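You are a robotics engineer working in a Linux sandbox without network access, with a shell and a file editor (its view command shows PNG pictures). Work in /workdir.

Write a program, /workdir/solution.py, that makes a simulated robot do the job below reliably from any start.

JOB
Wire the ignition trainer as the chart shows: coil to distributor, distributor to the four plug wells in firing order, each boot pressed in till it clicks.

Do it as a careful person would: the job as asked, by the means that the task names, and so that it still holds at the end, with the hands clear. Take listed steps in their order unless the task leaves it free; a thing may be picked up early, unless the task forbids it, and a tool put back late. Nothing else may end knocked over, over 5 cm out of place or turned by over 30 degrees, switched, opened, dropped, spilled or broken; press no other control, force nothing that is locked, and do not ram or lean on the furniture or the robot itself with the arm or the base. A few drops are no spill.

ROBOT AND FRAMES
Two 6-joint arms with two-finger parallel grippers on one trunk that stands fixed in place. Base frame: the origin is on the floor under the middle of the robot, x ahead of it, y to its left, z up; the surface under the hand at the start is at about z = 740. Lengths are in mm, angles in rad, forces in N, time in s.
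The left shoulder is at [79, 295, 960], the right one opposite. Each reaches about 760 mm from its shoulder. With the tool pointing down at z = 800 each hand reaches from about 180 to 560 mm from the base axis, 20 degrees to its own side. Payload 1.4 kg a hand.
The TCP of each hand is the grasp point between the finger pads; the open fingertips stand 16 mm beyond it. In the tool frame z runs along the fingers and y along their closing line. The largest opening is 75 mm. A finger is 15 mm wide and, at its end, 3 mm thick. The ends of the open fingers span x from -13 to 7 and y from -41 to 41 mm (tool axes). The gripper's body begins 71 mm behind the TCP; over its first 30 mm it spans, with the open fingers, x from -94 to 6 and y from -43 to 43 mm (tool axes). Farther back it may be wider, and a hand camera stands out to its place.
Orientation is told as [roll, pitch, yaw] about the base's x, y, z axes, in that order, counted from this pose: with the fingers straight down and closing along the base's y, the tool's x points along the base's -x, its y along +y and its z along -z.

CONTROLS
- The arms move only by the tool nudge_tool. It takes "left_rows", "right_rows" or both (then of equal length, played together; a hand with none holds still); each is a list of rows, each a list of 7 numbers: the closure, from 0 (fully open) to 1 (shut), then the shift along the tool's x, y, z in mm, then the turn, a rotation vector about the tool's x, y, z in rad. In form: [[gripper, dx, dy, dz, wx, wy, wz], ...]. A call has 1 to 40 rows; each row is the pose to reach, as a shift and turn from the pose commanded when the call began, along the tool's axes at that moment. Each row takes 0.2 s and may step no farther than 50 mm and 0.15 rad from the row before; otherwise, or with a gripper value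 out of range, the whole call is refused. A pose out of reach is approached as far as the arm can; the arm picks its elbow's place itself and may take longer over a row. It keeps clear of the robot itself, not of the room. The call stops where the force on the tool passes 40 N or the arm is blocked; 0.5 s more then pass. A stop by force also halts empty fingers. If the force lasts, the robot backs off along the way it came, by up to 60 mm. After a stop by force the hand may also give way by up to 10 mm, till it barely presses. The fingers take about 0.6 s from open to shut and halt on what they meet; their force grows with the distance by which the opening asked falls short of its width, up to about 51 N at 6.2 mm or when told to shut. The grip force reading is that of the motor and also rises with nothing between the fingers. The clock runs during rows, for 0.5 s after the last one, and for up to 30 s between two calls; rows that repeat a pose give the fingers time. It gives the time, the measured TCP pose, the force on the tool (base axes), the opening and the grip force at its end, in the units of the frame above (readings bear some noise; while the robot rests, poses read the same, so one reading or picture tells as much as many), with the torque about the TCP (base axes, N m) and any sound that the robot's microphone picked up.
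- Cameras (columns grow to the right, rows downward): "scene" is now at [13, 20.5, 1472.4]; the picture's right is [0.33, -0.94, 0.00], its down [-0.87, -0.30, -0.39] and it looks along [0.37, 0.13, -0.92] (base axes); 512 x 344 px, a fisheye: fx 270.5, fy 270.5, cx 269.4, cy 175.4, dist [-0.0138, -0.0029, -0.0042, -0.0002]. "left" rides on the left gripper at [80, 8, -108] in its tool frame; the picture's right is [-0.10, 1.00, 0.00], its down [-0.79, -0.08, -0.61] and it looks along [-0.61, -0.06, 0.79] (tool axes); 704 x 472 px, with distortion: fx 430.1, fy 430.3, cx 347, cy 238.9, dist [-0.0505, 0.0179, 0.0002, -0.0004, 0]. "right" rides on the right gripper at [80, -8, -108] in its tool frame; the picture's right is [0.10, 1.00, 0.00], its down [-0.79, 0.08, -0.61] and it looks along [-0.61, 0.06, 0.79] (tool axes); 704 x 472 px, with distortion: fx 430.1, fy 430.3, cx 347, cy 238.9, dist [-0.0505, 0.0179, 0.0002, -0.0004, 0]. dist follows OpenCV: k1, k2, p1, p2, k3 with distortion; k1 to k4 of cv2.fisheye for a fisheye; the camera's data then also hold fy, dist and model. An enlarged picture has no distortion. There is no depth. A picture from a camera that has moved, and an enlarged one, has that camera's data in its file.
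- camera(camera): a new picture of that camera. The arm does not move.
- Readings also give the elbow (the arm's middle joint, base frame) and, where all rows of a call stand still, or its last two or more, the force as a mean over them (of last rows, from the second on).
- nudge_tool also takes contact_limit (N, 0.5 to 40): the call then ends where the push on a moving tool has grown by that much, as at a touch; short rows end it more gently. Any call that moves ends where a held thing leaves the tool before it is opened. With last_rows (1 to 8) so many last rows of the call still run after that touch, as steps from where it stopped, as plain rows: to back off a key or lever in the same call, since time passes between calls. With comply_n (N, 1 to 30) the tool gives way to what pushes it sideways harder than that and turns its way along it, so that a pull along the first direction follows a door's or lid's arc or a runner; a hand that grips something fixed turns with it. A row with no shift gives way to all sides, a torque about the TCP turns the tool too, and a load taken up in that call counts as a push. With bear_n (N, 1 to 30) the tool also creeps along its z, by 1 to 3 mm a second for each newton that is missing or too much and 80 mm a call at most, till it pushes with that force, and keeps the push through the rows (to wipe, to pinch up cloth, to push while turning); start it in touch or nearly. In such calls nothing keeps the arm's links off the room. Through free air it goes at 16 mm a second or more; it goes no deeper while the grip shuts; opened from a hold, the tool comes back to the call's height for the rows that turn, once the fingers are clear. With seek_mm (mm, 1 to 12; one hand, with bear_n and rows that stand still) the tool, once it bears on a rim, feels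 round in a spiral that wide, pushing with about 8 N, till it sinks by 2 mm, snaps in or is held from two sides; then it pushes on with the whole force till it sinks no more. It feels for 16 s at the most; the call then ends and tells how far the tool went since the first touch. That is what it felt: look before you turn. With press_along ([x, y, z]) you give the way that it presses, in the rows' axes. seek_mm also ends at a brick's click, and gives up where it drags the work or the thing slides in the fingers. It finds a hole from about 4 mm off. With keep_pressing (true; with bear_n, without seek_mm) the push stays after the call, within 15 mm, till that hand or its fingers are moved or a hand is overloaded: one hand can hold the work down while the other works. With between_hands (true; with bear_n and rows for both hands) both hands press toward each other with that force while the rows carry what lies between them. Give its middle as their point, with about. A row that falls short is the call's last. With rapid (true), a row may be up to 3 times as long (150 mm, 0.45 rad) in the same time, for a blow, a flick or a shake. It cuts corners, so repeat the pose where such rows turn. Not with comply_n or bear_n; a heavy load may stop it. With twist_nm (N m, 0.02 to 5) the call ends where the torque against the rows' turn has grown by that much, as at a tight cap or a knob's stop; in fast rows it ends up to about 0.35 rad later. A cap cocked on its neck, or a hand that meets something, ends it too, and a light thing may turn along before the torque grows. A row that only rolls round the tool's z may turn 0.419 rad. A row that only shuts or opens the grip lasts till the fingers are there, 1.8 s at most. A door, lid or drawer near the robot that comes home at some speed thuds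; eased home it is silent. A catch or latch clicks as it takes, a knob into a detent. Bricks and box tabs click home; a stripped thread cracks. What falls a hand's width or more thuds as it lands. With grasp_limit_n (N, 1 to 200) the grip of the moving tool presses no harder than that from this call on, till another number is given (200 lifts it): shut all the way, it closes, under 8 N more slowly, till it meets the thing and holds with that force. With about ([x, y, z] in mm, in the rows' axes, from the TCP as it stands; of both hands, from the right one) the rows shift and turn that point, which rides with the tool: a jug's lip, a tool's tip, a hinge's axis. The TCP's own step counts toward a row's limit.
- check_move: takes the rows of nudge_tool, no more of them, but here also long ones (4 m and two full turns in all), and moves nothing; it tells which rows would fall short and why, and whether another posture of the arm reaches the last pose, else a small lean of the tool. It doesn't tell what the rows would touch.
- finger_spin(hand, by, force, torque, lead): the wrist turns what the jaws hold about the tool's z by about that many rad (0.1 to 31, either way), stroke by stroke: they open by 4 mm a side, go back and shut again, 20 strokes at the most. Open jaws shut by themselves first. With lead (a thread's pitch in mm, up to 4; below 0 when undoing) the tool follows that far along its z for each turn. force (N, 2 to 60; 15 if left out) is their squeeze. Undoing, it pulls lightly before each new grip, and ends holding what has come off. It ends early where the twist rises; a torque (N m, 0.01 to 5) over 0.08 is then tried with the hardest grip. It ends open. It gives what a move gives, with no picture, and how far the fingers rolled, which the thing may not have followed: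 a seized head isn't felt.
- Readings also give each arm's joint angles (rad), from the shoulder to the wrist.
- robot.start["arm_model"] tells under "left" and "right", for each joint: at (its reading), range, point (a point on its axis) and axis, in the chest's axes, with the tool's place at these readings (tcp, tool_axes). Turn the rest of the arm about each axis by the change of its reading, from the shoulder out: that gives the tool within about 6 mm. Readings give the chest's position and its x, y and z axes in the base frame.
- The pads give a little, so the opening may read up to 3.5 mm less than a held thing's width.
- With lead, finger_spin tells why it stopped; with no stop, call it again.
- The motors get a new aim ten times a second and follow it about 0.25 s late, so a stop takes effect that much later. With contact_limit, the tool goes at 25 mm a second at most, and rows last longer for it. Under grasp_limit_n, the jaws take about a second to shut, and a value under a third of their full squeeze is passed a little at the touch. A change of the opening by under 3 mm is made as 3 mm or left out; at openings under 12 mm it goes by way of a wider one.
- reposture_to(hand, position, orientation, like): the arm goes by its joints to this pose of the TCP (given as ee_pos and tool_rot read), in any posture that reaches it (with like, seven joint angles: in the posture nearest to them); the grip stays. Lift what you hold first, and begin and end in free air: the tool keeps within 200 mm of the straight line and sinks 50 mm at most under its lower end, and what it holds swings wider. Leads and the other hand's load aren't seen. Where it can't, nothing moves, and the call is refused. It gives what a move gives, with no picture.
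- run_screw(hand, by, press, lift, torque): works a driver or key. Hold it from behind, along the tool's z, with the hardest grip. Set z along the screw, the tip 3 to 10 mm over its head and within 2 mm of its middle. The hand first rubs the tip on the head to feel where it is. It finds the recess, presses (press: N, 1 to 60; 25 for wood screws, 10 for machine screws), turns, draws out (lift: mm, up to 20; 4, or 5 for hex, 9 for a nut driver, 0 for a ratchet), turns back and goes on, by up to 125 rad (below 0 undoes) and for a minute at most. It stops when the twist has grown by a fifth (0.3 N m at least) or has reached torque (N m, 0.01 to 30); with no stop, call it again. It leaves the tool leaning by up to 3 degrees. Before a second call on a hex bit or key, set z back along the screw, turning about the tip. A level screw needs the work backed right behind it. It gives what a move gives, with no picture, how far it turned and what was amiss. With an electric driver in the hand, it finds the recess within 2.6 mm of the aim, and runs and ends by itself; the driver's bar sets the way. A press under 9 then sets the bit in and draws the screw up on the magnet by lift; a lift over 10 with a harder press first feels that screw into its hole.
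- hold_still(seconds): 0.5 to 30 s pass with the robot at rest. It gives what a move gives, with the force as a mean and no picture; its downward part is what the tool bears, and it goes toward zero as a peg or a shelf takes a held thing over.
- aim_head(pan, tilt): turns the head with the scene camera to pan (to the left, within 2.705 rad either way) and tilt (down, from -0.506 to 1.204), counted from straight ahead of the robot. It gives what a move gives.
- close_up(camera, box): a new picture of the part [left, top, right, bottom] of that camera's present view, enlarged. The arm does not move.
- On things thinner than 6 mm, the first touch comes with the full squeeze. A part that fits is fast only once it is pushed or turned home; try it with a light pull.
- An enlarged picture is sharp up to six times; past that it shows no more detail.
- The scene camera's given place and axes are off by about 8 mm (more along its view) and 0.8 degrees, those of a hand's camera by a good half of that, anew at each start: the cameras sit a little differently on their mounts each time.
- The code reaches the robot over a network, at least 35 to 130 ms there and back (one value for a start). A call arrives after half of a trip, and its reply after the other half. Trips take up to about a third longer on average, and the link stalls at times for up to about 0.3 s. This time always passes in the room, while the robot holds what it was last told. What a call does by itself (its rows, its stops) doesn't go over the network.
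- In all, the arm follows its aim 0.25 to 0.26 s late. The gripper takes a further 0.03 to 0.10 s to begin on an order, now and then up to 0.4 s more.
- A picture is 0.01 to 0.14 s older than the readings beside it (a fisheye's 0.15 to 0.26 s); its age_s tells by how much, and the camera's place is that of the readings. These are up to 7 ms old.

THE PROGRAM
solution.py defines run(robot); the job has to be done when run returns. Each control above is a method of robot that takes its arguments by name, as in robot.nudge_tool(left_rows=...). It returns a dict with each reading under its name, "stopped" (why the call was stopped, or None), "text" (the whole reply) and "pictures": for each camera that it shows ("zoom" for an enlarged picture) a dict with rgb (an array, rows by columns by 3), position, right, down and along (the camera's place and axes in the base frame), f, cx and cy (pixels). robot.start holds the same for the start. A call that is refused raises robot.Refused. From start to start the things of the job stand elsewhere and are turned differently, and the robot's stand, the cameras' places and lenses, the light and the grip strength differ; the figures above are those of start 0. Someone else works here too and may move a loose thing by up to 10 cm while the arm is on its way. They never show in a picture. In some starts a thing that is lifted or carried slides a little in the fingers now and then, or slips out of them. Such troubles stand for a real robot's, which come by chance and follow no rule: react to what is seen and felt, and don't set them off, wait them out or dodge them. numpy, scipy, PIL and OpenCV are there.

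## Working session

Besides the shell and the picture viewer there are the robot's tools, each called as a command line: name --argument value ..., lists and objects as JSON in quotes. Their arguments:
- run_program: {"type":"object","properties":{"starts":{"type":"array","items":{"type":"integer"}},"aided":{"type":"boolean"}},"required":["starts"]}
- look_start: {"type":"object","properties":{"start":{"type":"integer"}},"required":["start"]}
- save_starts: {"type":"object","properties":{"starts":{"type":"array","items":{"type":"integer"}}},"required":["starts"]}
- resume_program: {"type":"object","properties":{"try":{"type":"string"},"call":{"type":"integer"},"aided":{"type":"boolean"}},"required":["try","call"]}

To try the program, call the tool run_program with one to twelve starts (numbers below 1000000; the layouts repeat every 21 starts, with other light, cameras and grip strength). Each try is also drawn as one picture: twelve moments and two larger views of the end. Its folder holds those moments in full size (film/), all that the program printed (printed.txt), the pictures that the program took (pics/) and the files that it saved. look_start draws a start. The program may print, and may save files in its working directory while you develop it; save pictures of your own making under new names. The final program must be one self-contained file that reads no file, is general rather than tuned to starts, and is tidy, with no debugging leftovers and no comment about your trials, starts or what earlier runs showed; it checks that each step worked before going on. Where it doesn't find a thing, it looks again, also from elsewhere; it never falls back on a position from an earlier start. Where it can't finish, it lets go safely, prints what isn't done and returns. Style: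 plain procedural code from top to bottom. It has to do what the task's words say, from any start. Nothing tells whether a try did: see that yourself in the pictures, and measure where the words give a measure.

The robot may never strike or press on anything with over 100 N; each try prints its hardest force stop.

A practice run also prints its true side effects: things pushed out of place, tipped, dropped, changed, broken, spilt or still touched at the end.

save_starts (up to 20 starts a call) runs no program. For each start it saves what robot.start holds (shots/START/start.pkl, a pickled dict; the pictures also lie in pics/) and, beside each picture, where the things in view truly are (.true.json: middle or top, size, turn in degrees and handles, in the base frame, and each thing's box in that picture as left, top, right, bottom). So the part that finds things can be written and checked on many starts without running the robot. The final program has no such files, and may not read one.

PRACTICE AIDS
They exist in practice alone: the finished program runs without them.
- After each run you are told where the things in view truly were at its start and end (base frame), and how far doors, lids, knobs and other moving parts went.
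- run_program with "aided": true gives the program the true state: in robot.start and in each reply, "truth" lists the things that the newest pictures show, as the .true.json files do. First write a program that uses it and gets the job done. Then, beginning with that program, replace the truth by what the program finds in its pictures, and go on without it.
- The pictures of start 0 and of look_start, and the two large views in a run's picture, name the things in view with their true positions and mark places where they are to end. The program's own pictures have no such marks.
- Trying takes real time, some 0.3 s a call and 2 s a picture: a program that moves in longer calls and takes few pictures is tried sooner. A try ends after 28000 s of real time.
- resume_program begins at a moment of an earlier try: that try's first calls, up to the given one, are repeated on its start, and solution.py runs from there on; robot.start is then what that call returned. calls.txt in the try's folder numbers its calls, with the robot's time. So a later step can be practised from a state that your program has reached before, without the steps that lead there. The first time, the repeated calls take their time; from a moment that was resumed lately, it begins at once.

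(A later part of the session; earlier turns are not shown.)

```bash
cd /workdir && cat parts/10_base.py parts/40_motion.py
```

```text
"""Wire the ignition trainer: coil to distributor, then the plug leads in firing order.

Lengths are in mm and angles in rad. "World" is the base frame as the scene camera sees the
trainer in it. Each arm's readings are tied to the world by an error model that every picture
of its hand camera refines.
"""
import itertools
from types import SimpleNamespace

import cv2
import numpy as np
from scipy import ndimage
from scipy.sparse import coo_matrix
from scipy.sparse.csgraph import dijkstra
from scipy.spatial import cKDTree

SIDE = {"left": 1, "right": -1}
OTHER = {"left": "right", "right": "left"}
X, Y, UP = np.eye(3)
TABLE = 740.0

# The trainer in its own frame: origin under the distributor's middle, x away from the robot.
SOCKETS = {
    "coil": (0, 104, 842), "centre": (0, 0, 848),
    "tower 1": (-25, -25, 834), "tower 3": (-25, 25, 834),
    "tower 4": (25, 25, 834), "tower 2": (25, -25, 834),
    "well 1": (0, -126, 800), "well 2": (0, -214, 800),
    "well 3": (0, -302, 800), "well 4": (0, -390, 800),
}
PLATE = (-72.0, 72.0, -459.7, 153.7, 746.0)  # near, far, right, left, top

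# Boots: length and radius of the nose, and whole length without the strain relief.
BOOTS = {"short": (13.0, 4.0, 43.0), "long": (20.0, 5.5, 64.0)}
BOOT_RADIUS = 9.0

# Leads in the order of the job: the cord's length and the sockets of its left and right end.
LEADS = {
    "coil lead": (240.0, "coil", "centre"),
    "lead 1": (280.0, "tower 1", "well 1"),
    "lead 3": (490.0, "tower 3", "well 3"),
    "lead 4": (590.0, "tower 4", "well 4"),
    "lead 2": (370.0, "tower 2", "well 2"),
}
# The last tower can only be got at from the right, so the left hand passes this lead's end on.
PASSED_ON = "lead 2"
PATIENCE = 6  # setbacks that are put up with for one lead
MOST_LAID = 4  # times that other leads are laid aside for one lead


# ---------------------------------------------------------------- geometry

def unit(v):
    v = np.asarray(v, float)
    return v / np.maximum(np.linalg.norm(v, axis=-1, keepdims=True), 1e-9)


def size(v):
    return np.linalg.norm(v, axis=-1)


def turn(w):
    return cv2.Rodrigues(np.asarray(w, float))[0]


def turn_of(R):
    return cv2.Rodrigues(np.ascontiguousarray(R))[0].ravel()


def across(v, axis):
    """The unit part of v that is square to the unit vector axis."""
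    return unit(v - axis * np.sum(v * axis, -1, keepdims=True))


def heading(angle):
    return np.stack([np.cos(angle), np.sin(angle), np.zeros_like(angle)], -1)


POINTING_DOWN = np.diag([-1.0, 1.0, -1.0])


def tool_axes(azimuth, tilt):
    """A tool that is swung up from straight down toward the azimuth, its camera underneath."""
    return turn(azimuth * UP) @ turn(-tilt * Y) @ POINTING_DOWN


# ---------------------------------------------------------------- kinematics

JOINT_LOW = np.array([-2.583, -1.535, 0.035, -1.535, 0.035, -2.059])
JOINT_HIGH = np.array([3.019, 2.059, 3.054, 1.535, 3.106, 2.059])
UPPER_ARM, FOREARM, WRIST_LINK = 264.0, 252.24, 74.0
WRIST_TO_TCP = np.array([44.0, 0.0, 166.3])


def about(axis, angle):
    """Rotations about a unit axis by one or many angles."""
    K, angle = np.cross(np.eye(3), axis), np.asarray(angle)[..., None, None]
    return np.eye(3) + np.sin(angle) * K + (1 - np.cos(angle)) * (K @ K)


def chain(hand, q):
    """The tool's place and axes, and the joints' places and axes, for one or many postures."""
    s, q = SIDE[hand], np.moveaxis(q, -1, 0)
    R = about(UP, -s * q[0])
    p = (60, 300 * s, 960) + 20 * R[..., 0]
    points, axes = [p - 20 * R[..., 0]], [-s * R[..., 2]]
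    for angle, link in ((q[1], (0, 0, UPPER_ARM)), (q[2] - np.pi / 2, (245, 0, 60)),
                        (q[3], (WRIST_LINK, 0, 0))):
        points.append(p)
        axes.append(R[..., 1])
        R = R @ about(Y, angle)
        p = p + R @ link
    axes.append(s * R[..., 2])
    R = R @ about(UP, s * (q[4] - np.pi / 2))
    axes.append(-s * R[..., 0])
    R = R @ about(X, -s * q[5]) @ about(Y, np.pi / 2)
    return p + R @ WRIST_TO_TCP, R, np.stack(points + [p, p], -2), np.stack(axes, -2)


def solve(hand, p, R, offsets=0.0):
    """Joint angles for one or many tool poses, and how far (rad) they stay from any limit."""
    s = SIDE[hand]
    x, y, z = R[..., 0], R[..., 1], R[..., 2]
    wrist = p - R @ WRIST_TO_TCP - (60, 300 * s, 960)
    azimuth = np.arctan2(wrist[..., 1], wrist[..., 0])
    out = np.stack([np.cos(azimuth), np.sin(azimuth), 0 * azimuth], -1)
    slope = np.arctan2(z[..., 2], np.sum(z * out, -1))
    slope = np.where(slope > np.pi / 2, slope - 2 * np.pi, slope)
    swing = np.arcsin(np.clip(np.sum(z * np.cross(UP, out), -1), -1, 1))
    normal = np.cos(slope)[..., None] * UP - np.sin(slope)[..., None] * out
    roll = np.arctan2(np.sum(normal * y, -1), -np.sum(normal * x, -1))
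    a = size(wrist[..., :2]) - 20 - WRIST_LINK * np.cos(slope)
    b = wrist[..., 2] - WRIST_LINK * np.sin(slope)
    span, spread = np.hypot(a, b), UPPER_ARM ** 2 - FOREARM ** 2
    upper = np.arctan2(b, a) + np.arccos(np.clip((span + spread / span) / (2 * UPPER_ARM), -1, 1))
    lower = np.arctan2(b, a) - np.arccos(np.clip((span - spread / span) / (2 * FOREARM), -1, 1))
    lower = lower - np.arctan2(60, 245)
    q = np.stack([-s * azimuth, np.pi / 2 - upper, upper - lower, lower - slope,
                  np.pi / 2 + s * swing, -s * roll], -1)
    room = np.minimum(q - offsets - JOINT_LOW, JOINT_HIGH - q + offsets).min(-1)
    return q, np.minimum(room, (UPPER_ARM + FOREARM - span) / 150)


def read_pose(reply, hand):
    roll, pitch, yaw = reply[hand + "_tool_rot"]
    R = turn(yaw * UP) @ turn(pitch * Y) @ turn(roll * X) @ POINTING_DOWN
    return np.array(reply[hand + "_ee_pos"], float), R


# An arm's error model: offsets of the joints, their sag under the links' weight, a shift of the
# arm's foot, and a shift and turn of the camera on its mount.
ARM_SPREAD = np.r_[[0.03] * 6, 0.002, 0.002, 0.005, 0.005, [9.0] * 3, [4.5, 3.5, 5.5], [0.006] * 3]
LINK_WEIGHTS = np.array([0.0147, 0.0098, 0.0039, 0.0039, 0.0059])  # N m for each mm of lever


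def misreading(hand, q, errors):
    """By how much the joints' true angles exceed their readings q."""
    p, R, points, axes = chain(hand, q)
    middles = np.vstack([(points[1:4] + points[2:5]) / 2, points[4], p + R @ (-44, 0, -100)])
    loads = [np.cross(UP, LINK_WEIGHTS[j - 1:] @ (middles[j - 1:] - points[j])) @ axes[j]
             for j in range(1, 5)]
    return errors[:6] + np.r_[0, errors[6:10] * loads, 0]


def true_tool(hand, q, errors):
    """Where the tool is in the world when the joints read q."""
    p, R = chain(hand, q + misreading(hand, q, errors))[:2]
    return p + errors[10:13], R


# ---------------------------------------------------------------- moving the arms

JOINT_STIFFNESS = np.array([80.0, 80, 80, 10, 10, 10])  # N m per rad
JOINT_PLAY = np.array([6, 11, 9, 10, 8, 6]) / 1000  # lead (rad) at which a joint overcomes its friction
MOST_DROOP = np.array([40, 50, 50, 130, 130, 80]) / 1000
# The robot's deck, mast and shoulders.
STAND = np.array([(0, 0, 170, 440, 0, 885), (-20, 0, 0, 0, 90, 1500), (70, 300, 0, 0, 75, 1020), (70, -300, 0, 0, 75, 1020)],
                 float)


class Trouble(Exception):
    """A step has not worked."""


def new_arm(reply, hand):
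    """What is known of an arm: the lead in it and the odds that it is this one, and if the grip is sound for wiring.

    Its slack is, for each joint, the droop and the play under its aim."""
    q = solve(hand, *read_pose(reply, hand))[0]
    return SimpleNamespace(aim=q, closure=0.0, held=None, lead=None, odds=0.0, sound=False, least_opening=0.0,
                           socket=None, failures=0,
                           errors=np.zeros(19), cov=np.diag(ARM_SPREAD ** 2), calibration=None, view=None,
                           slack=np.c_[np.zeros(6), JOINT_PLAY],
                           slack_cov=np.tile(np.diag([0.005, 0.002]) ** 2, (6, 1, 1)))


def readings(job, hand):
    return solve(hand, *read_pose(job.reply, hand))[0]


def posture(job, hand):
    """The true joint angles."""
    q = readings(job, hand)
    return q + misreading(hand, q, job.arms[hand].errors)


def tool_pose(job, hand):
    return true_tool(hand, readings(job, hand), job.arms[hand].errors)


def opening_of(job, hand):
    return job.reply[hand + "_gripper_width"]


def reach(job, hand, p, R):
    """The true joint angles for tool poses in the world, and their room (rad) to the limits."""
    errors = job.arms[hand].errors
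    return solve(hand, p - errors[10:13], R, errors[:6])


def ask(job, control, **arguments):
    """Use a control of the robot. Notes if a boot was heard to snap in or to pop out, and if the body was in the way."""
    reply = control(**arguments)
    job.cramped |= "robot's body" in reply["text"]
    job.heard |= {sound for line in reply["text"].splitlines() for sound in ("snap", "pop")
                  if line.startswith("heard") and sound in line}
    return reply


def send(job, aims):
    """Play rows of joint aims, as many for each hand. Tells whether they all ran."""
    lead_in = max(rows_between(hand, job.arms[hand].aim, rows[0], 44) for hand, rows in aims.items())
    aims = {hand: np.vstack([np.linspace(job.arms[hand].aim, rows[0], 2 + int(lead_in))[1:-1], rows])
            for hand, rows in aims.items()}
    for first in range(0, len(next(iter(aims.values()))), 40):
        rows, ends = {}, {}
        for hand, all_aims in aims.items():
            arm = job.arms[hand]
            chunk = np.clip(all_aims[first:first + 40], JOINT_LOW + 0.01, JOINT_HIGH - 0.01)
            p0, R0 = chain(hand, arm.aim)[:2]
            rows[hand + "_rows"] = [[arm.closure, *((p - p0) @ R0).tolist(), *turn_of(R0.T @ R).tolist()]
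                                    for p, R in zip(*chain(hand, chunk)[:2])]
            ends[hand] = chunk[-1]
        job.reply = ask(job, job.robot.nudge_tool, **rows)
        cut_short = job.reply["stopped"] or "short by" in job.reply["text"]
        for hand, end in ends.items():
            job.arms[hand].aim = end
        for hand in SIDE if job.reply["stopped"] else aims if cut_short else ():
            rest_here(job, hand)
        for hand, arm in job.arms.items():
            if arm.held and opening_of(job, hand) < arm.least_opening:
                arm.held = None
                raise Trouble(f"a boot has slipped out of the {hand} hand")
        if cut_short:
            return False
    return True


def rest_here(job, hand):
    """After a stop, make the pose that the arm has reached its aim."""
    job.arms[hand].aim = readings(job, hand)
    try:
        job.reply = ask(job, job.robot.reposture_to, hand=hand, position=job.reply[hand + "_ee_pos"],
                        orientation=job.reply[hand + "_tool_rot"], like=job.reply[hand + "_joint angles"])
    except job.robot.Refused as refusal:
        print(f"The {hand} arm stays as it is: {refusal}")


def learn_slack(arm, before, aims, after):
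    """Follow each joint's droop and play from where it came to rest under the aims."""
    for j in range(6):
        (droop, play), q, last = arm.slack[j], before[j], None
        for aim in aims[:, j]:
            if abs(aim - droop - q) > play - 1e-5:
                last = aim, np.sign(aim - droop - q)
                q = aim - droop - play * last[1]
        arm.slack_cov[j] += np.diag([0.0005 ** 2 + (0.002 * size(after - before)) ** 2, 0.0002 ** 2])
        if last is not None:
            H, surprise = np.array([1, last[1]]), np.clip(q - after[j], -0.025, 0.025)
            arm.slack_cov[j, 0, 0] += (0.5 * surprise) ** 2
            gain = arm.slack_cov[j] @ H / (H @ arm.slack_cov[j] @ H + 0.004 ** 2)
            arm.slack[j] += gain * surprise
            arm.slack_cov[j] -= np.outer(gain, H @ arm.slack_cov[j])
    wound, play = aims[-1] - after, 1.1 * arm.slack[:, 1]
    arm.slack[:, 0] = np.clip(arm.slack[:, 0], wound - play, wound + play)
    arm.slack = np.clip(arm.slack, np.c_[-MOST_DROOP, 0.3 * JOINT_PLAY], np.c_[MOST_DROOP, 2.2 * JOINT_PLAY])


def rows_between(hand, a, b, pace):
    p, R = chain(hand, np.linspace(a, b, 5))[:2]
    swing = max(size(turn_of(R[k].T @ R[k + 1])) for k in range(4))
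    return 4 * max(size(np.diff(p, axis=0)).max() / pace, swing / min(0.09, pace / 250))


def follow(job, paths, pace=30, free=True, ease=1, rest=2):
    """Take the hands through postures, each joint's aim leading by its slack. Tells if they got through.

    pace is in mm a row, and it is reached and left over ease rows."""
    lengths = {}
    for hand, path in paths.items():
        path = np.vstack([posture(job, hand), path])
        steps = [rows_between(hand, a, b, pace) + 1e-6 for a, b in itertools.pairwise(path)]
        lengths[hand] = path, np.r_[0, np.cumsum(steps)]
    count = int(np.ceil(max(along[-1] for _, along in lengths.values())))
    shares = np.r_[0, np.cumsum(np.convolve(np.ones(count), np.hanning(ease + 2)[1:-1]))]
    aims, before = {}, {hand: readings(job, hand) for hand in paths}
    for hand, (path, along) in lengths.items():
        arm, at = job.arms[hand], along[-1] * shares / shares[-1]
        rows = np.stack([np.interp(at, along, joint) for joint in path.T], 1)
        rows = np.array([q - misreading(hand, q - misreading(hand, q, arm.errors), arm.errors) for q in rows])
        lead = arm.slack[:, 1] * np.clip(np.diff(rows, axis=0) / np.diff(shares / shares[-1])[:, None] / 0.0012, -1, 1)
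        lead = np.vstack([lead] + [lead[-1]] * rest + [0 * lead[-1]])
        aims[hand] = np.vstack([rows[1:]] + [rows[-1]] * (rest + 1)) + arm.slack[:, 0] + lead
    done = send(job, aims)
    if done and free:
        for hand in paths:
            learn_slack(job.arms[hand], before[hand], aims[hand], readings(job, hand))
    return done


def straight(job, hand, p, R, start=None):
    """Postures along a straight line to a tool pose, and their least room."""
    p0, R0 = start or tool_pose(job, hand)
    swing = turn_of(R @ R0.T)
    share = np.linspace(0, 1, 2 + int(size(p - p0) / 15 + size(swing) / 0.1))[1:]
    q, room = reach(job, hand, p0 + share[:, None] * (p - p0), about(unit(swing), share * size(swing)) @ R0)
    return q, room.min()


def glide(job, hand, p, R, pace=20, free=True):
    path, room = straight(job, hand, p, R)
    return room > 0 and follow(job, {hand: path}, pace, free)


def settle(job, hand, p, R, within=0.8, tries=4):
    """Bring the tool closely to a pose nearby."""
    for _ in range(tries):
        now, axes = tool_pose(job, hand)
        if size(now - p) < within and size(turn_of(axes.T @ R)) < within / 80:
            break
        glide(job, hand, p, R, 10)
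    return size(tool_pose(job, hand)[0] - p)


def set_fingers(job, hand, opening):
    arm = job.arms[hand]
    arm.closure = float(np.clip(1 - opening / 75, 0, 1))
    send(job, {hand: np.array([arm.aim] * 4)})


# ---------------------------------------------------------------- keeping clear

def hand_balls(hand, opening):
    """Balls (x, y, z, radius) that fill the hand, in the tool's frame; the fingers' come first."""
    ridge = [(6.5 - t / 2, t / 2, z, t / 2) for z, t in ((14.5, 3), (4, 5), (-8, 7), (-24, 13), (-40, 19), (-54, 25))]
    slant = [(x + 2, 2, z - 1, 2) for x, _, z in FINGER_SLANT[[0, 2, 3, 4, 5]]] + [(-50, 5, -56, 5)]
    fingers = [(x, s * (y + opening / 2), z, r) for x, y, z, r in ridge + slant for s in (1, -1)]
    body = [(x, s * y, z, r) for s in (1, -1)
            for x, y, z, r in ((-89, 38, -76, 5), (-76, 25, -86, 20), (-44, 25, -86, 20), (-12, 25, -86, 20), (1, 38, -76, 5))]
    y = 8 * SIDE[hand]
    return np.array(fingers + body + [(-44, 0, -128, 38), (45, y, -110, 10), (84, y, -113, 18)])


def arm_balls(job, hand, q, opening=None, held=None):
    """Places and radii of balls that fill the hand, a boot in it and the forearm, at postures q."""
    balls = hand_balls(hand, opening_of(job, hand) if opening is None else opening)
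    if held:
        balls = np.vstack([balls, [(*held.tip - back * held.axis, r) for back, r in ((5, 5), (22, 9))]])
    p, R, joints, _ = chain(hand, q)
    share = np.linspace(0, 1, 5)[:, None]
    forearm = joints[..., 2:3, :] + share * (joints[..., 3:4, :] - joints[..., 2:3, :])
    places = np.concatenate([p[..., None, :] + balls[:, :3] @ np.swapaxes(R, -1, -2), forearm, joints[..., 4:5, :]], -2)
    return places + job.arms[hand].errors[10:13], np.r_[balls[:, 3], [38] * 6]


def solids_of(job, wide=False):
    """The trainer with the boots that are in it, and the chart behind it; wide adds the cords' arches."""
    arches = [(0, SOCKETS[name][1], 20, 70, 30, 985) for name in job.seated if wide]
    return np.vstack([with_boots(job.seated), (300, -150, 200, 700, 0, 1015), *arches])


def room_around(job, hand, q, opening=None, wide=False):
    """How far (mm) the arm stays from the table, and from all else, at postures q.

    The robot keeps clear of its own stand by its readings, so these have to be clear of it as well."""
    arm = job.arms[hand]
    places, radii = arm_balls(job, hand, q, opening, arm.held)
    as_read = arm_balls(job, hand, q - arm.errors[:6], opening, arm.held)[0] - arm.errors[10:13]
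    others, other_radii = arm_balls(job, OTHER[hand], posture(job, OTHER[hand]))
    big = other_radii > 4
    gaps = [gap_to(STAND, places) + 10, gap_to(STAND, as_read) - job.berth,
            (size(places[..., None, :] - others[big]) - other_radii[big]).min(-1) - 12]
    if job.site:
        gaps.append(gap_to(solids_of(job, wide), to_trainer(job.site, places)))
    return (places[..., 2] - radii).min(-1) - TABLE, (np.min(gaps, 0) - radii).min(-1)


def travel(job, hand, p, R, pace=36):
    """Take the hand to a pose by a way that keeps clear, over and around what is between."""
    start, (goal, room) = posture(job, hand), reach(job, hand, p, R)
    if room < 0:
        raise Trouble(f"a pose is out of the {hand} arm's reach")
    s, stops = SIDE[hand], [start, goal]
    places = [(at + UP * up - X * back, axes) for at, axes in (tool_pose(job, hand), (p, R))
              for up, back in ((50, 0), (110, 0), (170, 0), (30, 70), (100, 90), (170, 90))]
    places += [(np.array([300, s * y, 980]), tool_axes(0, 0.3)) for y in (150, 300, 450)]
    stops += [q for q, room in (reach(job, hand, *place) for place in places) if room > 0.02]
    costs, share = np.zeros((len(stops), len(stops))), np.linspace(0, 1, 12)[:, None]
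    for a, b in itertools.combinations(range(len(stops)), 2):
        way = stops[a] + share * (stops[b] - stops[a])
        length = 0.25 + size(stops[b] - stops[a])
        table, hard = room_around(job, hand, way)
        soft = np.minimum(room_around(job, hand, way, wide=True)[1], table - 20)
        costs[a, b] = length * (1 + np.mean(np.clip(25 - soft, 0, 60)) / 6 + np.mean(np.clip(20 - hard, 0, 60)) / 2)
        costs[a, b] += 3 * np.clip(6 - min(table[1:].min(), hard[1:].min()), 0, 60)
    before = dijkstra(costs, directed=False, indices=0, return_predecessors=True)[1]
    way = [1]
    while before[way[0]] > 0:
        way.insert(0, before[way[0]])
    if not follow(job, {hand: [stops[k] for k in way]}, pace, ease=12 if job.arms[hand].held else 1):
        raise Trouble(f"the {hand} arm was stopped on its way")


def haul(job, hand, p, R, pace):
    """Take the hand to a pose so that the held lead goes straight, and thus stays off the trainer."""
    held, (goal, room) = job.arms[hand].held, reach(job, hand, p, R)
    share, offsets = np.linspace(0, 1, 24)[:, None], job.arms[hand].errors[:6]
    path = (1 - share) * posture(job, hand) + share * goal
    low, high = np.minimum(JOINT_LOW + offsets + 0.1, path), np.maximum(JOINT_HIGH + offsets - 0.1, path)
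    for _ in range(30):
        places, frames, points, axes = chain(hand, path)
        cord, axis = places + frames @ (held.back - 110 * held.axis), frames @ held.axis
        # A boot that sets out and arrives along the table is kept from swinging across it.
        lever = 200 * max(axis[0] @ axis[-1], 0)
        marks = np.c_[cord, lever * axis[:, 0]]
        slopes = np.dstack([np.cross(axes, cord[:, None] - points), lever * np.cross(axes, axis[:, None])[..., 0]])
        miss = marks[0] + (marks[-1] - marks[0]) * share - marks
        pulls = np.linalg.solve(np.swapaxes(slopes, 1, 2) @ slopes + 100 ** 2 * np.eye(4), miss[..., None])
        path = np.clip(path + (slopes @ pulls)[..., 0], low, high)
    table, other = room_around(job, hand, path, wide=True)
    log("haul", size(miss).max(), table.min(), other.min(), other[[0, -1]], np.abs(np.diff(path, axis=0)).max())
    clear = room > 0 and min(table.min(), other.min()) > min(0, other[0], other[-1]) - 3
    if not clear or not follow(job, {hand: path[1:]}, pace, ease=12):
        travel(job, hand, p, R, pace)


def park(job, hand):
    """Take the hand out to its side, where it hides nothing from the scene camera."""
    place = np.array([170, SIDE[hand] * 580, 990])
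    if size(tool_pose(job, hand)[0] - place) > 30:
        travel(job, hand, place, tool_axes(SIDE[hand] * 1.0, 0.15))


# ---------------------------------------------------------------- taking pictures

def scene_picture(job, point=None, half=45):
    """The scene camera's picture, whole or enlarged around a point, with the camera's error taken off."""
    if point is None:
        job.scene = picture = ask(job, job.robot.camera, camera="scene")["pictures"]["scene"]
    else:
        pixel = project(nudged_camera(job.scene, job.scene_error), point)
        picture = enlarged(job, "scene", job.scene, pixel, (half, half))
    return nudged_camera(prepared(picture), job.scene_error)


def enlarged(job, camera, whole, pixel, half):
    height, width = whole["rgb"].shape[:2]
    middle = np.clip(pixel, half, np.subtract((width, height), half))
    box = [int(round(v)) for v in (*(middle - half), *(middle + half))]
    return ask(job, job.robot.close_up, camera=camera, box=box)["pictures"]["zoom"]


def hand_picture(job, hand, around=None):
    """A hand camera's picture, whole or enlarged around a point in the tool's frame."""
    arm = job.arms[hand]
    if around is None:
        arm.view = picture = ask(job, job.robot.camera, camera=hand)["pictures"][hand]
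    else:
        picture = enlarged(job, hand, arm.view, project(placed(arm.view, *mount(hand, arm.errors)), around), (117, 78))
    picture = prepared(picture)
    picture["joints"] = joints_at_picture(hand, picture)
    in_tool = placed(picture, *mount(hand, arm.errors))
    picture["hidden"] = blotted(in_tool, finger_bodies(opening_of(job, hand)), 7)
    return picture
```

```bash
cd /workdir && cat parts/70_plug.py parts/50_setup.py
```

```text
# ---------------------------------------------------------------- plugging in

# For each socket, in the trainer's frame: the azimuth at which the hand fits between the other
# boots, and the place (x, y from the socket) from which it comes in.
WAYS_IN = {"coil": (-0.7, 0, 0), "centre": (0.8, 0, 0),
           "tower 1": (-0.65, -20, 15), "well 1": (0.9, -16, -20),
           "tower 3": (-0.6, -33, 23), "well 3": (0.7, -31, -26),
           "tower 4": (-0.72, -71, 63), "well 4": (0.5, -35, -19),
           "tower 2": (0.78, -100, -68), "well 2": (0.6, -58, -40)}
LOOKS_FARTHER = {"short": 0.0, "long": 2.3}  # than it is, a held boot's tip to the hand camera


def mouth_of(job, socket):
    return to_world(job.site, SOCKETS[socket])


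def way_into(job, socket):
    return heading(WAYS_IN[socket][0] + job.site.yaw)


def entry_of(job, socket, near=0.0):
    """From the socket to the place from which it is come at, or to one at least so near to the robot."""
    x, y = WAYS_IN[socket][1:]
    return job.site.axes @ (min(x - near / 5, -near), y, 0)


def plug_pose(job, hand, socket, up, shift=0.0, lean=0.0):
    """The tool's pose with the held boot upright and its tip so far above the socket, after a shift.

    With a lean, the boot's back is tipped toward the hand."""
    held, way = job.arms[hand].held, way_into(job, socket)
    R = turn(lean * np.cross(way, UP)) @ holding_axes(held, -UP, way)
    return mouth_of(job, socket) + up * UP + shift - R @ held.tip, R


def ready_pose(job, hand, socket):
    """The tool's pose with the held boot upright in front of the trainer, ready for its socket."""
    if hand == "left" and socket == LEADS[PASSED_ON][1]:
        R = holding_axes(job.arms[hand].held, -UP, heading(-1.1))
        return to_world(job.site, (-140, -100, 835)) - R @ job.arms[hand].held.tip, R
    return plug_pose(job, hand, socket, 55, entry_of(job, socket, 110))


def carry(job, poses):
    """Take the hands, with a lead, to these poses together."""
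    if not follow(job, {hand: [reach(job, hand, *pose)[0]] for hand, pose in poses.items()}, 20, ease=4):
        raise Trouble("the arms were stopped while carrying a lead")


def sight(job, hand, doubt=0.0):
    """Measure the hand against the trainer, and the held boot in the hand while the socket cannot hide its tip.

    With a doubt (mm) about the hand's place, both are measured afresh. Tells whether the socket was made out."""
    arm, mouth, afresh = job.arms[hand], mouth_of(job, job.arms[hand].socket), doubt > 0
    arm.cov[10:13, 10:13] += doubt ** 2 * np.eye(3)
    pictures = held_pictures(job, hand, afresh)
    if afresh or held_boot(job, hand).tip[2] > mouth[2] + 2.5:
        measure_held(job, hand, pictures, afresh)
    pictures = [without_boot(job, hand, picture) for picture in pictures]
    cam, errors, cov, fit = learn_from(hand, pictures, lambda eye: trainer_outline(job.site, eye, job.seated, arm.socket),
                                       arm.errors, arm.cov, 4 if afresh else 1)
    before = held_boot(job, hand).tip
    if fit > 0.4:
        if afresh:
            arm.errors, arm.cov = errors, cov
        place, axes = mount(hand, arm.errors)
        tip = cam["position"] + axes @ (arm.held.tip - place) @ camera_axes(cam)
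        arm.errors[10:13] += tip - held_boot(job, hand).tip
    edges = trainer_outline(job.site, cam["position"], job.seated, arm.socket)
    own = support([(placed(pictures[-1], cam["position"], camera_axes(cam)), edges[size(edges[:, 0] - mouth) < 22])], 2)
    log("trainer", fit, own, held_boot(job, hand).tip - before, keep=(placed(pictures[-1], cam["position"], camera_axes(cam)), edges, held_boot(job, hand)))
    return fit > 0.4 and own > 0.45


def tip_slopes(job, hand):
    """How the held boot's tip moves with each joint."""
    p, R, points, axes = chain(hand, posture(job, hand))
    return np.cross(axes, p + R @ job.arms[hand].held.tip - points)


def turn_joints(job, hand, turns, spot):
    """Turn some joints by a little, while the aims of the others stay as they are.

    As long as the held boot's tip is clear above the spot, their slack is followed."""
    arm, before = job.arms[hand], readings(job, hand)
    count = int(np.abs(turns).max() / 0.012) + 1
    rows = before + arm.slack[:, 0] + np.minimum(np.arange(1, count + 4) / count, 1)[:, None] * turns
    rows[:-1] += arm.slack[:, 1] * np.sign(turns)
    rows = np.where(np.abs(turns) < 0.0016, arm.aim, rows)
    if send(job, {hand: rows}) and held_boot(job, hand).tip[2] > spot[2] + 0.7:
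        learn_slack(arm, before, rows, readings(job, hand))


def turns_to(job, hand, goal):
    """The turns of the shoulder and the wrist that bring the held boot's tip to a goal nearby."""
    turns, joints = np.zeros(6), [1, 3, 4]
    turns[joints] = np.linalg.solve(tip_slopes(job, hand)[joints].T, goal - held_boot(job, hand).tip)
    return turns


def move_tip(job, hand, spot, up):
    """With the shoulder alone, bring the held boot's tip to a height over the spot."""
    rise = spot[2] + up - held_boot(job, hand).tip[2]
    turn_joints(job, hand, np.eye(6)[1] * rise / tip_slopes(job, hand)[1, 2], spot)


def aim_tip(job, hand, spot):
    """Turn the wrist till the shoulder alone can lower the tip onto the spot. Tells by how much it was off."""
    misses = []
    for _ in range(5):
        turns = turns_to(job, hand, spot) * (0, 0, 0, 1, 1, 0)
        shift = turns @ tip_slopes(job, hand)
        misses.append(size(shift))
        if held_boot(job, hand).tip[2] + min(shift[2], 0) < spot[2] + 2:
            move_tip(job, hand, spot, 5 - min(shift[2], 0))
        elif misses[-1] > 0.7:
            turn_joints(job, hand, turns, spot)
        else:
            break
    log("aim", np.array(misses))
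    return misses[0]


def find_bore(job, hand, socket, spot):
    """Lower the held boot's tip at the spot, step by step where cords drag on the hand. Tells if it sank in."""
    aim_tip(job, hand, spot)
    for _ in range(2):
        sight(job, hand); where(job, hand, socket, "low")
        if aim_tip(job, hand, spot) < 1.5:
            break
    move_tip(job, hand, spot, -7)
    pushes = 1
    for _ in range(28):
        sight(job, hand); where(job, hand, socket, "down")
        miss = held_boot(job, hand).tip - spot
        if miss[2] < -0.6:
            return size(miss[:2]) < 6
        pushes = pushes + 1 if size(miss[:2]) < 1.1 + 0.15 * miss[2] else 0
        if pushes > 2 and miss[2] < 0.7:
            break
        down = 0.5 if not pushes else 5 if miss[2] > 0.7 else 5 * pushes
        turn_joints(job, hand, turns_to(job, hand, spot + (miss[2] - down) * UP), spot)
    return False


def wind_up(job, hand, socket, up, force, shift=0.0, lean=0.0):
    """Aim the upright boot at a height over its socket's mouth, and for a moment wind the joints
    up so that they push it straight down with this force (or pull it, below zero)."""
    arm = job.arms[hand]
    q = reach(job, hand, *plug_pose(job, hand, socket, up, shift, lean))[0]
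    rest = q - misreading(hand, q - misreading(hand, q, arm.errors), arm.errors) + arm.slack[:, 0]
    wound = rest - force * tip_slopes(job, hand)[:, 2] / 1000 / JOINT_STIFFNESS
    rise = np.linspace(arm.aim, wound, 2 + int(abs(force) / 1.5))[1:]
    fall = np.linspace(wound, rest, 3 + int(rows_between(hand, wound, rest, 32)))
    send(job, {hand: np.vstack([rise, wound, fall])})


def press_home(job, hand, socket, shift):
    """Press the boot whose tip is in the bore till it clicks: harder, and then tipped a little, if it sticks."""
    job.heard.discard("snap")
    for force, lean in ((20, 0), (26, 0), (26, 0.07), (26, -0.07)):
        wind_up(job, hand, socket, -BOOTS[job.arms[hand].held.kind][0], force, shift, lean); where(job, hand, socket, f"F{force}")
        if "snap" in job.heard:
            return True
        miss = held_boot(job, hand).tip - mouth_of(job, socket)
        if size(miss[:2]) > 10 or force > 20 and miss[2] > -4:
            break
        if miss[2] < -4:
            shift = miss * (1, 1, 0)
    return False


def pull_out(job, hand, socket):
    """Draw the held boot out of its socket."""
    for force in (4, 10, 16, 22, 28):
        wind_up(job, hand, socket, 8, -force)
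        log("pulled", force, held_boot(job, hand).tip - mouth_of(job, socket))
        if held_boot(job, hand).tip[2] > mouth_of(job, socket)[2]:
            job.seated.discard(socket)
            job.heard.discard("pop")
            return
    raise Trouble(f"the boot does not come out of {socket}")


def plug(job, hand, socket):
    """Find the socket's bore with the held boot's tip, and press the boot in till it clicks."""
    mouth, way = mouth_of(job, socket), way_into(job, socket)
    bias = LOOKS_FARTHER[job.arms[hand].held.kind]
    carry(job, {hand: plug_pose(job, hand, socket, 28, entry_of(job, socket))})
    job.arms[hand].socket = socket
    glide(job, hand, *plug_pose(job, hand, socket, 26))
    if settle(job, hand, *plug_pose(job, hand, socket, 20), 5, 3) > 10:
        raise Trouble(f"the {hand} hand is held back from {socket}")
    sight(job, hand, 4); where(job, hand, socket, "above")
    for attempt, beyond in enumerate(bias + np.array([0, 0, -1.2, 1.2, -2.4, 2.4])):
        for up, doubt in ((9, 1.5 + attempt), (13, 4)):
            glide(job, hand, *plug_pose(job, hand, socket, up, (2 + bias) * way), 10)
            done = sight(job, hand, doubt); where(job, hand, socket, "hover")
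            if done:
                break
        settle(job, hand, *plug_pose(job, hand, socket, 6, (1.5 + beyond) * way), 2, 2)
        if not find_bore(job, hand, socket, mouth + beyond * way):
            move_tip(job, hand, mouth, 7)
        elif press_home(job, hand, socket, beyond * way):
            job.seated.add(socket)
            return
        else:
            pull_out(job, hand, socket)
    job.arms[hand].failures += 1
    raise Trouble(f"a boot does not go into {socket}")


def check_sockets(job):
    """Look whether the boots still stand in their sockets. A pop that was heard counts till all were seen."""
    for hand in SIDE:
        if not job.arms[hand].held:
            park(job, hand)
    eye = scene_picture(job)["position"]
    balls = np.vstack([arm_balls(job, hand, posture(job, hand))[0] for hand in SIDE])
    mouths = {socket: mouth_of(job, socket) for socket in sorted(job.seated)}
    in_view = {socket: mouth for socket, mouth in mouths.items()
               if size(np.cross(balls - mouth, unit(eye - mouth))).min() > 60}
    if len(in_view) == len(mouths):
        job.heard.discard("pop")
    for socket, mouth in in_view.items():
        cam, side = scene_picture(job, mouth), unit(np.cross(UP, mouth - eye))
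        body = np.array([[mouth + up * UP + aside * side for up in range(2, 23, 4)] for aside in range(-6, 7, 3)])
        r, g, b = np.moveaxis(sample(cam["tones"], project(cam, body)), -1, 0)
        rubber = (np.abs(r - g) < 0.3) & (np.max([r, g, b], 0) < np.percentile(cam["tones"].max(2), 65) - 0.35)
        log("socket", socket, np.mean(rubber | (r - g > 1) | (b - r > 0.5)))
        if np.mean(rubber | (r - g > 1) | (b - r > 0.5)) < 0.45:
            print(f"The boot has come out of {socket}.")
            job.seated.discard(socket)


def withdraw(job, hand):
    """Take the hand back from the socket at which it is, the way that it came."""
    arm = job.arms[hand]
    socket, arm.socket = arm.socket, None
    if socket and arm.held:
        glide(job, hand, *plug_pose(job, hand, socket, 28))
        glide(job, hand, *plug_pose(job, hand, socket, 28, entry_of(job, socket)))
    elif socket:
        (p, R), entry = tool_pose(job, hand), entry_of(job, socket, 30)
        for share in (0.33, 0.66, 1):
            done = glide(job, hand, p + share * entry, R, free=False)
            log("back", done, tool_pose(job, hand)[0] - p - share * entry, job.reply[hand + "_contact_force"])
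    arm.errors, arm.cov = (part.copy() for part in arm.calibration)


# ---------------------------------------------------------------- getting to know the place

HEAD_POSES = ((0, 1.1), (0.2, 1.0), (-0.2, 1.15))


def look_anew(job):
    """Turn the head to its next pose, and find the trainer in its view. Once found, the trainer fixes the world."""
    for _ in HEAD_POSES:
        pan, tilt = next(job.head_poses)
        job.reply = ask(job, job.robot.aim_head, pan=pan, tilt=tilt)
        send(job, {"left": np.array([job.arms["left"].aim])})
        whole = scene_picture(job)
        rough = np.r_[job.site.origin[:2], job.site.yaw] if job.site else spot_trainer(whole)
        cams = [scene_picture(job, to_world(site_at(rough), (0, y, 800))) for y in (30, -160, -350)]
        values, fit = fit_trainer(cams, rough, job.seated, known=bool(job.site))
        log("trainer", values, fit, keep=cams)
        if fit > 0.4:
            job.site, job.scene_error = job.site or site_at(values), job.scene_error + values[3:]
            return
    raise Trouble("the trainer was not found")


# Views for each arm's calibration: the point looked at (trainer's frame), the tool's azimuth
# and tilt, and the distance.
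CALIBRATION_VIEWS = {
    "left": (((0, -30, 800), -0.3, 0.3, 340), ((0, 20, 820), 0.5, 0.7, 260), ((0, 20, 820), -1.2, 0.5, 250),
             ((0, -20, 830), -0.7, 0.85, 240), ((-20, 60, 790), 1.3, 0.15, 270)),
    "right": (((0, -300, 790), 0.2, 0.3, 340), ((0, -370, 790), -0.5, 0.6, 250), ((0, -330, 790), 1.3, 0.4, 260),
              ((0, -60, 810), 0.8, 0.8, 250), ((-20, -380, 780), -1.3, 0.15, 270)),
}


def calibrate(job, hand):
    """Tie the arm's readings to the world by looking at the trainer from several postures."""
    arm, good, mounted = job.arms[hand], 0, False
    for point, azimuth, tilt, distance in CALIBRATION_VIEWS[hand]:
        R = tool_axes(azimuth + job.site.yaw, tilt)
        places = (to_world(job.site, point) - R @ mount(hand, arm.errors)[0]
                  - np.arange(distance, distance + 200, 20)[:, None] * (R @ unit([-0.38, 0, 0.92])))
        q, room = reach(job, hand, places, R[None])
        usable = (room > 0.08) & (np.minimum(*room_around(job, hand, q)) > 45)
        if not usable.any():
            log("no view", hand, point)
            continue
        try:
            travel(job, hand, places[usable.argmax()], R)
        except Trouble:
            continue
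        picture = hand_picture(job, hand)
        if not mounted:
            errors, cov, fit = find_mount(hand, picture, opening_of(job, hand), arm.errors, arm.cov)
            mounted = fit > 0.75
            log("mount", hand, errors[13:16], fit)
            if not mounted:
                continue
            arm.errors, arm.cov = errors, cov
            picture = hand_picture(job, hand)
        cam, errors, cov, fit = learn_from(hand, [picture], lambda eye: trainer_outline(job.site, eye),
                                           arm.errors, arm.cov)
        log("view", hand, fit, cam["position"] - hand_camera(hand, picture, arm.errors)["position"], keep=cam)
        if fit > 0.45:
            arm.errors, arm.cov, good = errors, cov, good + 1
    if good < 2:
        raise Trouble(f"the {hand} arm could not be calibrated")
    arm.calibration = arm.errors.copy(), arm.cov.copy()


def new_job(robot):
    """What is known of the robot, the trainer and the leads."""
    return SimpleNamespace(robot=robot, reply=robot.start, arms={hand: new_arm(robot.start, hand) for hand in SIDE},
                           head_poses=itertools.cycle(HEAD_POSES), scene=None, scene_error=np.zeros(6), site=None,
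                           lying={}, tried=[], laid=0, cramped=False, berth=0.0, heard=set(), seated=set())
```

```bash
cd /workdir && cat ed.py && ls | head -80 && ls -d tries/* | tail -8; d=$(ls -d */056_start29 2>/dev/null); echo $d; grep -n -B22 -A12 "missed a boot" $d/log.txt | cut -c1-220
```

```text
def sub(f,old,new):
    f='/workdir/parts/'+f+'.py'; s=open(f).read(); assert s.count(old)==1,(f,s.count(old),old); open(f,'w').write(s.replace(old,new))
def between(f,a,b,new):
    f='/workdir/parts/'+f+'.py'; s=open(f).read(); i=s.index(a); j=s.index(b,i+1) if b else len(s); open(f,'w').write(s[:i]+new+s[j:])
P.py
__pycache__
am.py
ba.py
ba2.pkl
ba2.py
ba3.py
bound.pkl
bound2.pkl
build.sh
dev.py
devlog.py
e1.py
ed.py
edge.py
flats.pkl
full.sh
g.pkl
inject.py
kf.py
kv.py
lg.sh
lib.py
longs.pkl
mont.py
o1.txt
o2.txt
parts
parts_032
parts_039
parts_040
parts_041
parts_043
parts_048
pics
res.sh
resm.sh
rr.sh
runs
s1.py
s10.py
s11.py
s12.py
s13.py
s14.py
s15.py
s16.py
s17.py
s18.py
s19.py
s2.py
s20.py
s21.py
s22.py
s23.py
s24.py
s25.py
s26.py
s27.py
s28.py
s29.py
s3.py
s30.py
s31.py
s32.py
s33.py
s34.py
s35.py
s36.py
s37.py
s4.py
s40.py
s41.py
s42.py
s43.py
s44.py
s45.py
s46.py
s47.py
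runs/056_start29
354- 412 aim [0.97 0.47] 
355- 414 trainer 0.76 0.78 [-0.48  0.94  0.35] [k116]
356- 414   tower 4 down [-0.74  0.01 -1.91] tilt [-1.4  0.1] wind [ 2  9 -1  6 -1  1] droop [ 5  1 -1 -1 -1  1] 743 
357- 415   ! nudge_tool None ['heard: snap'] 
358- 415   tower 4 F20 [ -0.55  -0.38 -12.84] tilt [-0.1  0.1] wind [ 3  5 -4 -3 -6  1] droop [ 5  1 -1 -1 -1  1] 748 
359- 416 [k117]
360- 419 back True [ 1.36 -0.66  0.05] [0.0, 0.1, -0.8] 
361- 420 back True [ 0.49 -1.53 -0.91] [-0.3, 0.6, -0.4] 
362- 421 back True [ 0.82 -1.   -0.54] [0.1, -0.3, -1.1] 
363- 421 STEP lead 2 [] 756.6 
364- 421 CHECKPOINT begin2421 
365- 428 survey ['l0.8:21.0', 's0.8:21.0'] {} [k118]
366- 428 option left long [404.98 -18.41 749.  ] 1.07 13.63 1.0 0.84 0.2 
367- 428 option left long [404.98 -18.41 749.  ] -1.57 12.09 1.0 0.84 0.2 
368- 428 option right long [404.98 -18.41 749.  ] 1.17 9.47 1.0 0.84 0.2 
369- 428 option right long [404.98 -18.41 749.  ] 1.57 9.94 1.0 0.84 0.2 
370- 428 option left short [423.9  469.45 749.02] 1.07 10.53 1.0 0.76 0.35 
371- 428 option left short [423.9  469.45 749.02] 1.57 10.27 1.0 0.76 0.35 
372- 428 option left short [423.9  469.45 749.02] -1.57 11.27 1.0 0.76 0.35 
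373- 431 lying right 0.81 [2.43 4.73 0.72] [-0.12 -0.99  0.02] [-0.11 -0.99 -0.  ] [k119]
374- 434 at grip [ -1.01  -8.89 -14.27] [ 0.01 -0.02 -0.  ] 
375- 435 opening 0.0 38.4 
376: 437 TROUBLE the right hand has missed a boot [k120]
377- 437 STEP lead 2 [] 792.7 
378- 437 CHECKPOINT begin2437 
379- 443 survey ['l0.8:21.0', 's0.8:21.0'] {} [k121]
380- 443 option left long [421.18 -19.07 748.99] 1.0 18.41 1.0 0.8 0.13 
381- 443 option left long [421.18 -19.07 748.99] -1.57 11.85 1.0 0.8 0.13 
382- 443 option right long [421.18 -19.07 748.99] 1.17 7.44 1.0 0.8 0.13 
383- 443 option right long [421.18 -19.07 748.99] 1.57 9.73 1.0 0.8 0.13 
384- 443 option left short [424.13 469.03 749.02] 1.07 10.47 1.0 0.76 0.34 
385- 443 option left short [424.13 469.03 749.02] 1.57 10.21 1.0 0.76 0.34 
386- 443 option left short [424.13 469.03 749.02] -1.57 11.21 1.0 0.76 0.34 
387- 446 lying right 0.72 [2.01 2.72 0.7 ] [ 0.05 -1.   -0.06] [ 0.01 -1.   -0.  ] [k122]
388- 449 at grip [ 0.26 -3.31 -8.58] [ 0. -0. -0.] ls: cannot access 'tries/*': No such file or directory
```

```bash
cd /workdir; cat inject.py
```

```text
import os as _os
_PLANS={0:{'coil lead':'hoist','lead 1':'second','lead 3':'left','lead 4':'hoist','lead 2':'pass'},
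        1:{'coil lead':'second','lead 1':'hoist','lead 3':'second','lead 4':'right','lead 2':'hoist'},
        2:{'coil lead':'left','lead 1':'right','lead 3':'hoist','lead 4':'second','lead 2':'second'},
        3:{'coil lead':'right','lead 1':'left','lead 3':'right','lead 4':'left','lead 2':'right'}}
_PLAN={}
def _drop(job,hand,what):
    arm=job.arms[hand]
    if not arm.held or _PLAN.get(arm.lead)!=what: return
    del _PLAN[arm.lead]; log('INJECT',arm.lead,what,hand); print('inject',arm.lead,what)
    held,arm.held=arm.held,None
    set_fingers(job,hand,50); job.reply=job.robot.hold_still(seconds=1.5); set_fingers(job,hand,0); arm.held=held
    send(job,{hand:np.array([arm.aim])})
    log('INJECT did not fall',opening_of(job,hand))
_hoist,_carry=hoist,carry
def hoist(job,hand,places,side):
    r=_hoist(job,hand,places,side)
    if job.arms[hand].sound: _drop(job,hand,'hoist')
    return r
def carry(job,poses):
    _carry(job,poses)
    if len(poses)==2:
        for h in SIDE: _drop(job,h,h)
    elif sum(bool(a.held) for a in job.arms.values())==1:
        h=next(iter(poses)); _drop(job,h,'pass' if (h,job.arms[h].lead)==('left',PASSED_ON) else 'second')
def main(robot):
    k=int(round(robot.start['left_ee_pos'][0]*10))%4
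    import re
    m=re.search(r'start(\d+)',_os.getcwd()); log('cwd',_os.getcwd(),m)
    if m: k=int(m.group(1))%4
    _PLAN.update(_PLANS[k]); log('PLAN',k)
    do_job(new_job(_Spy(robot)))
```

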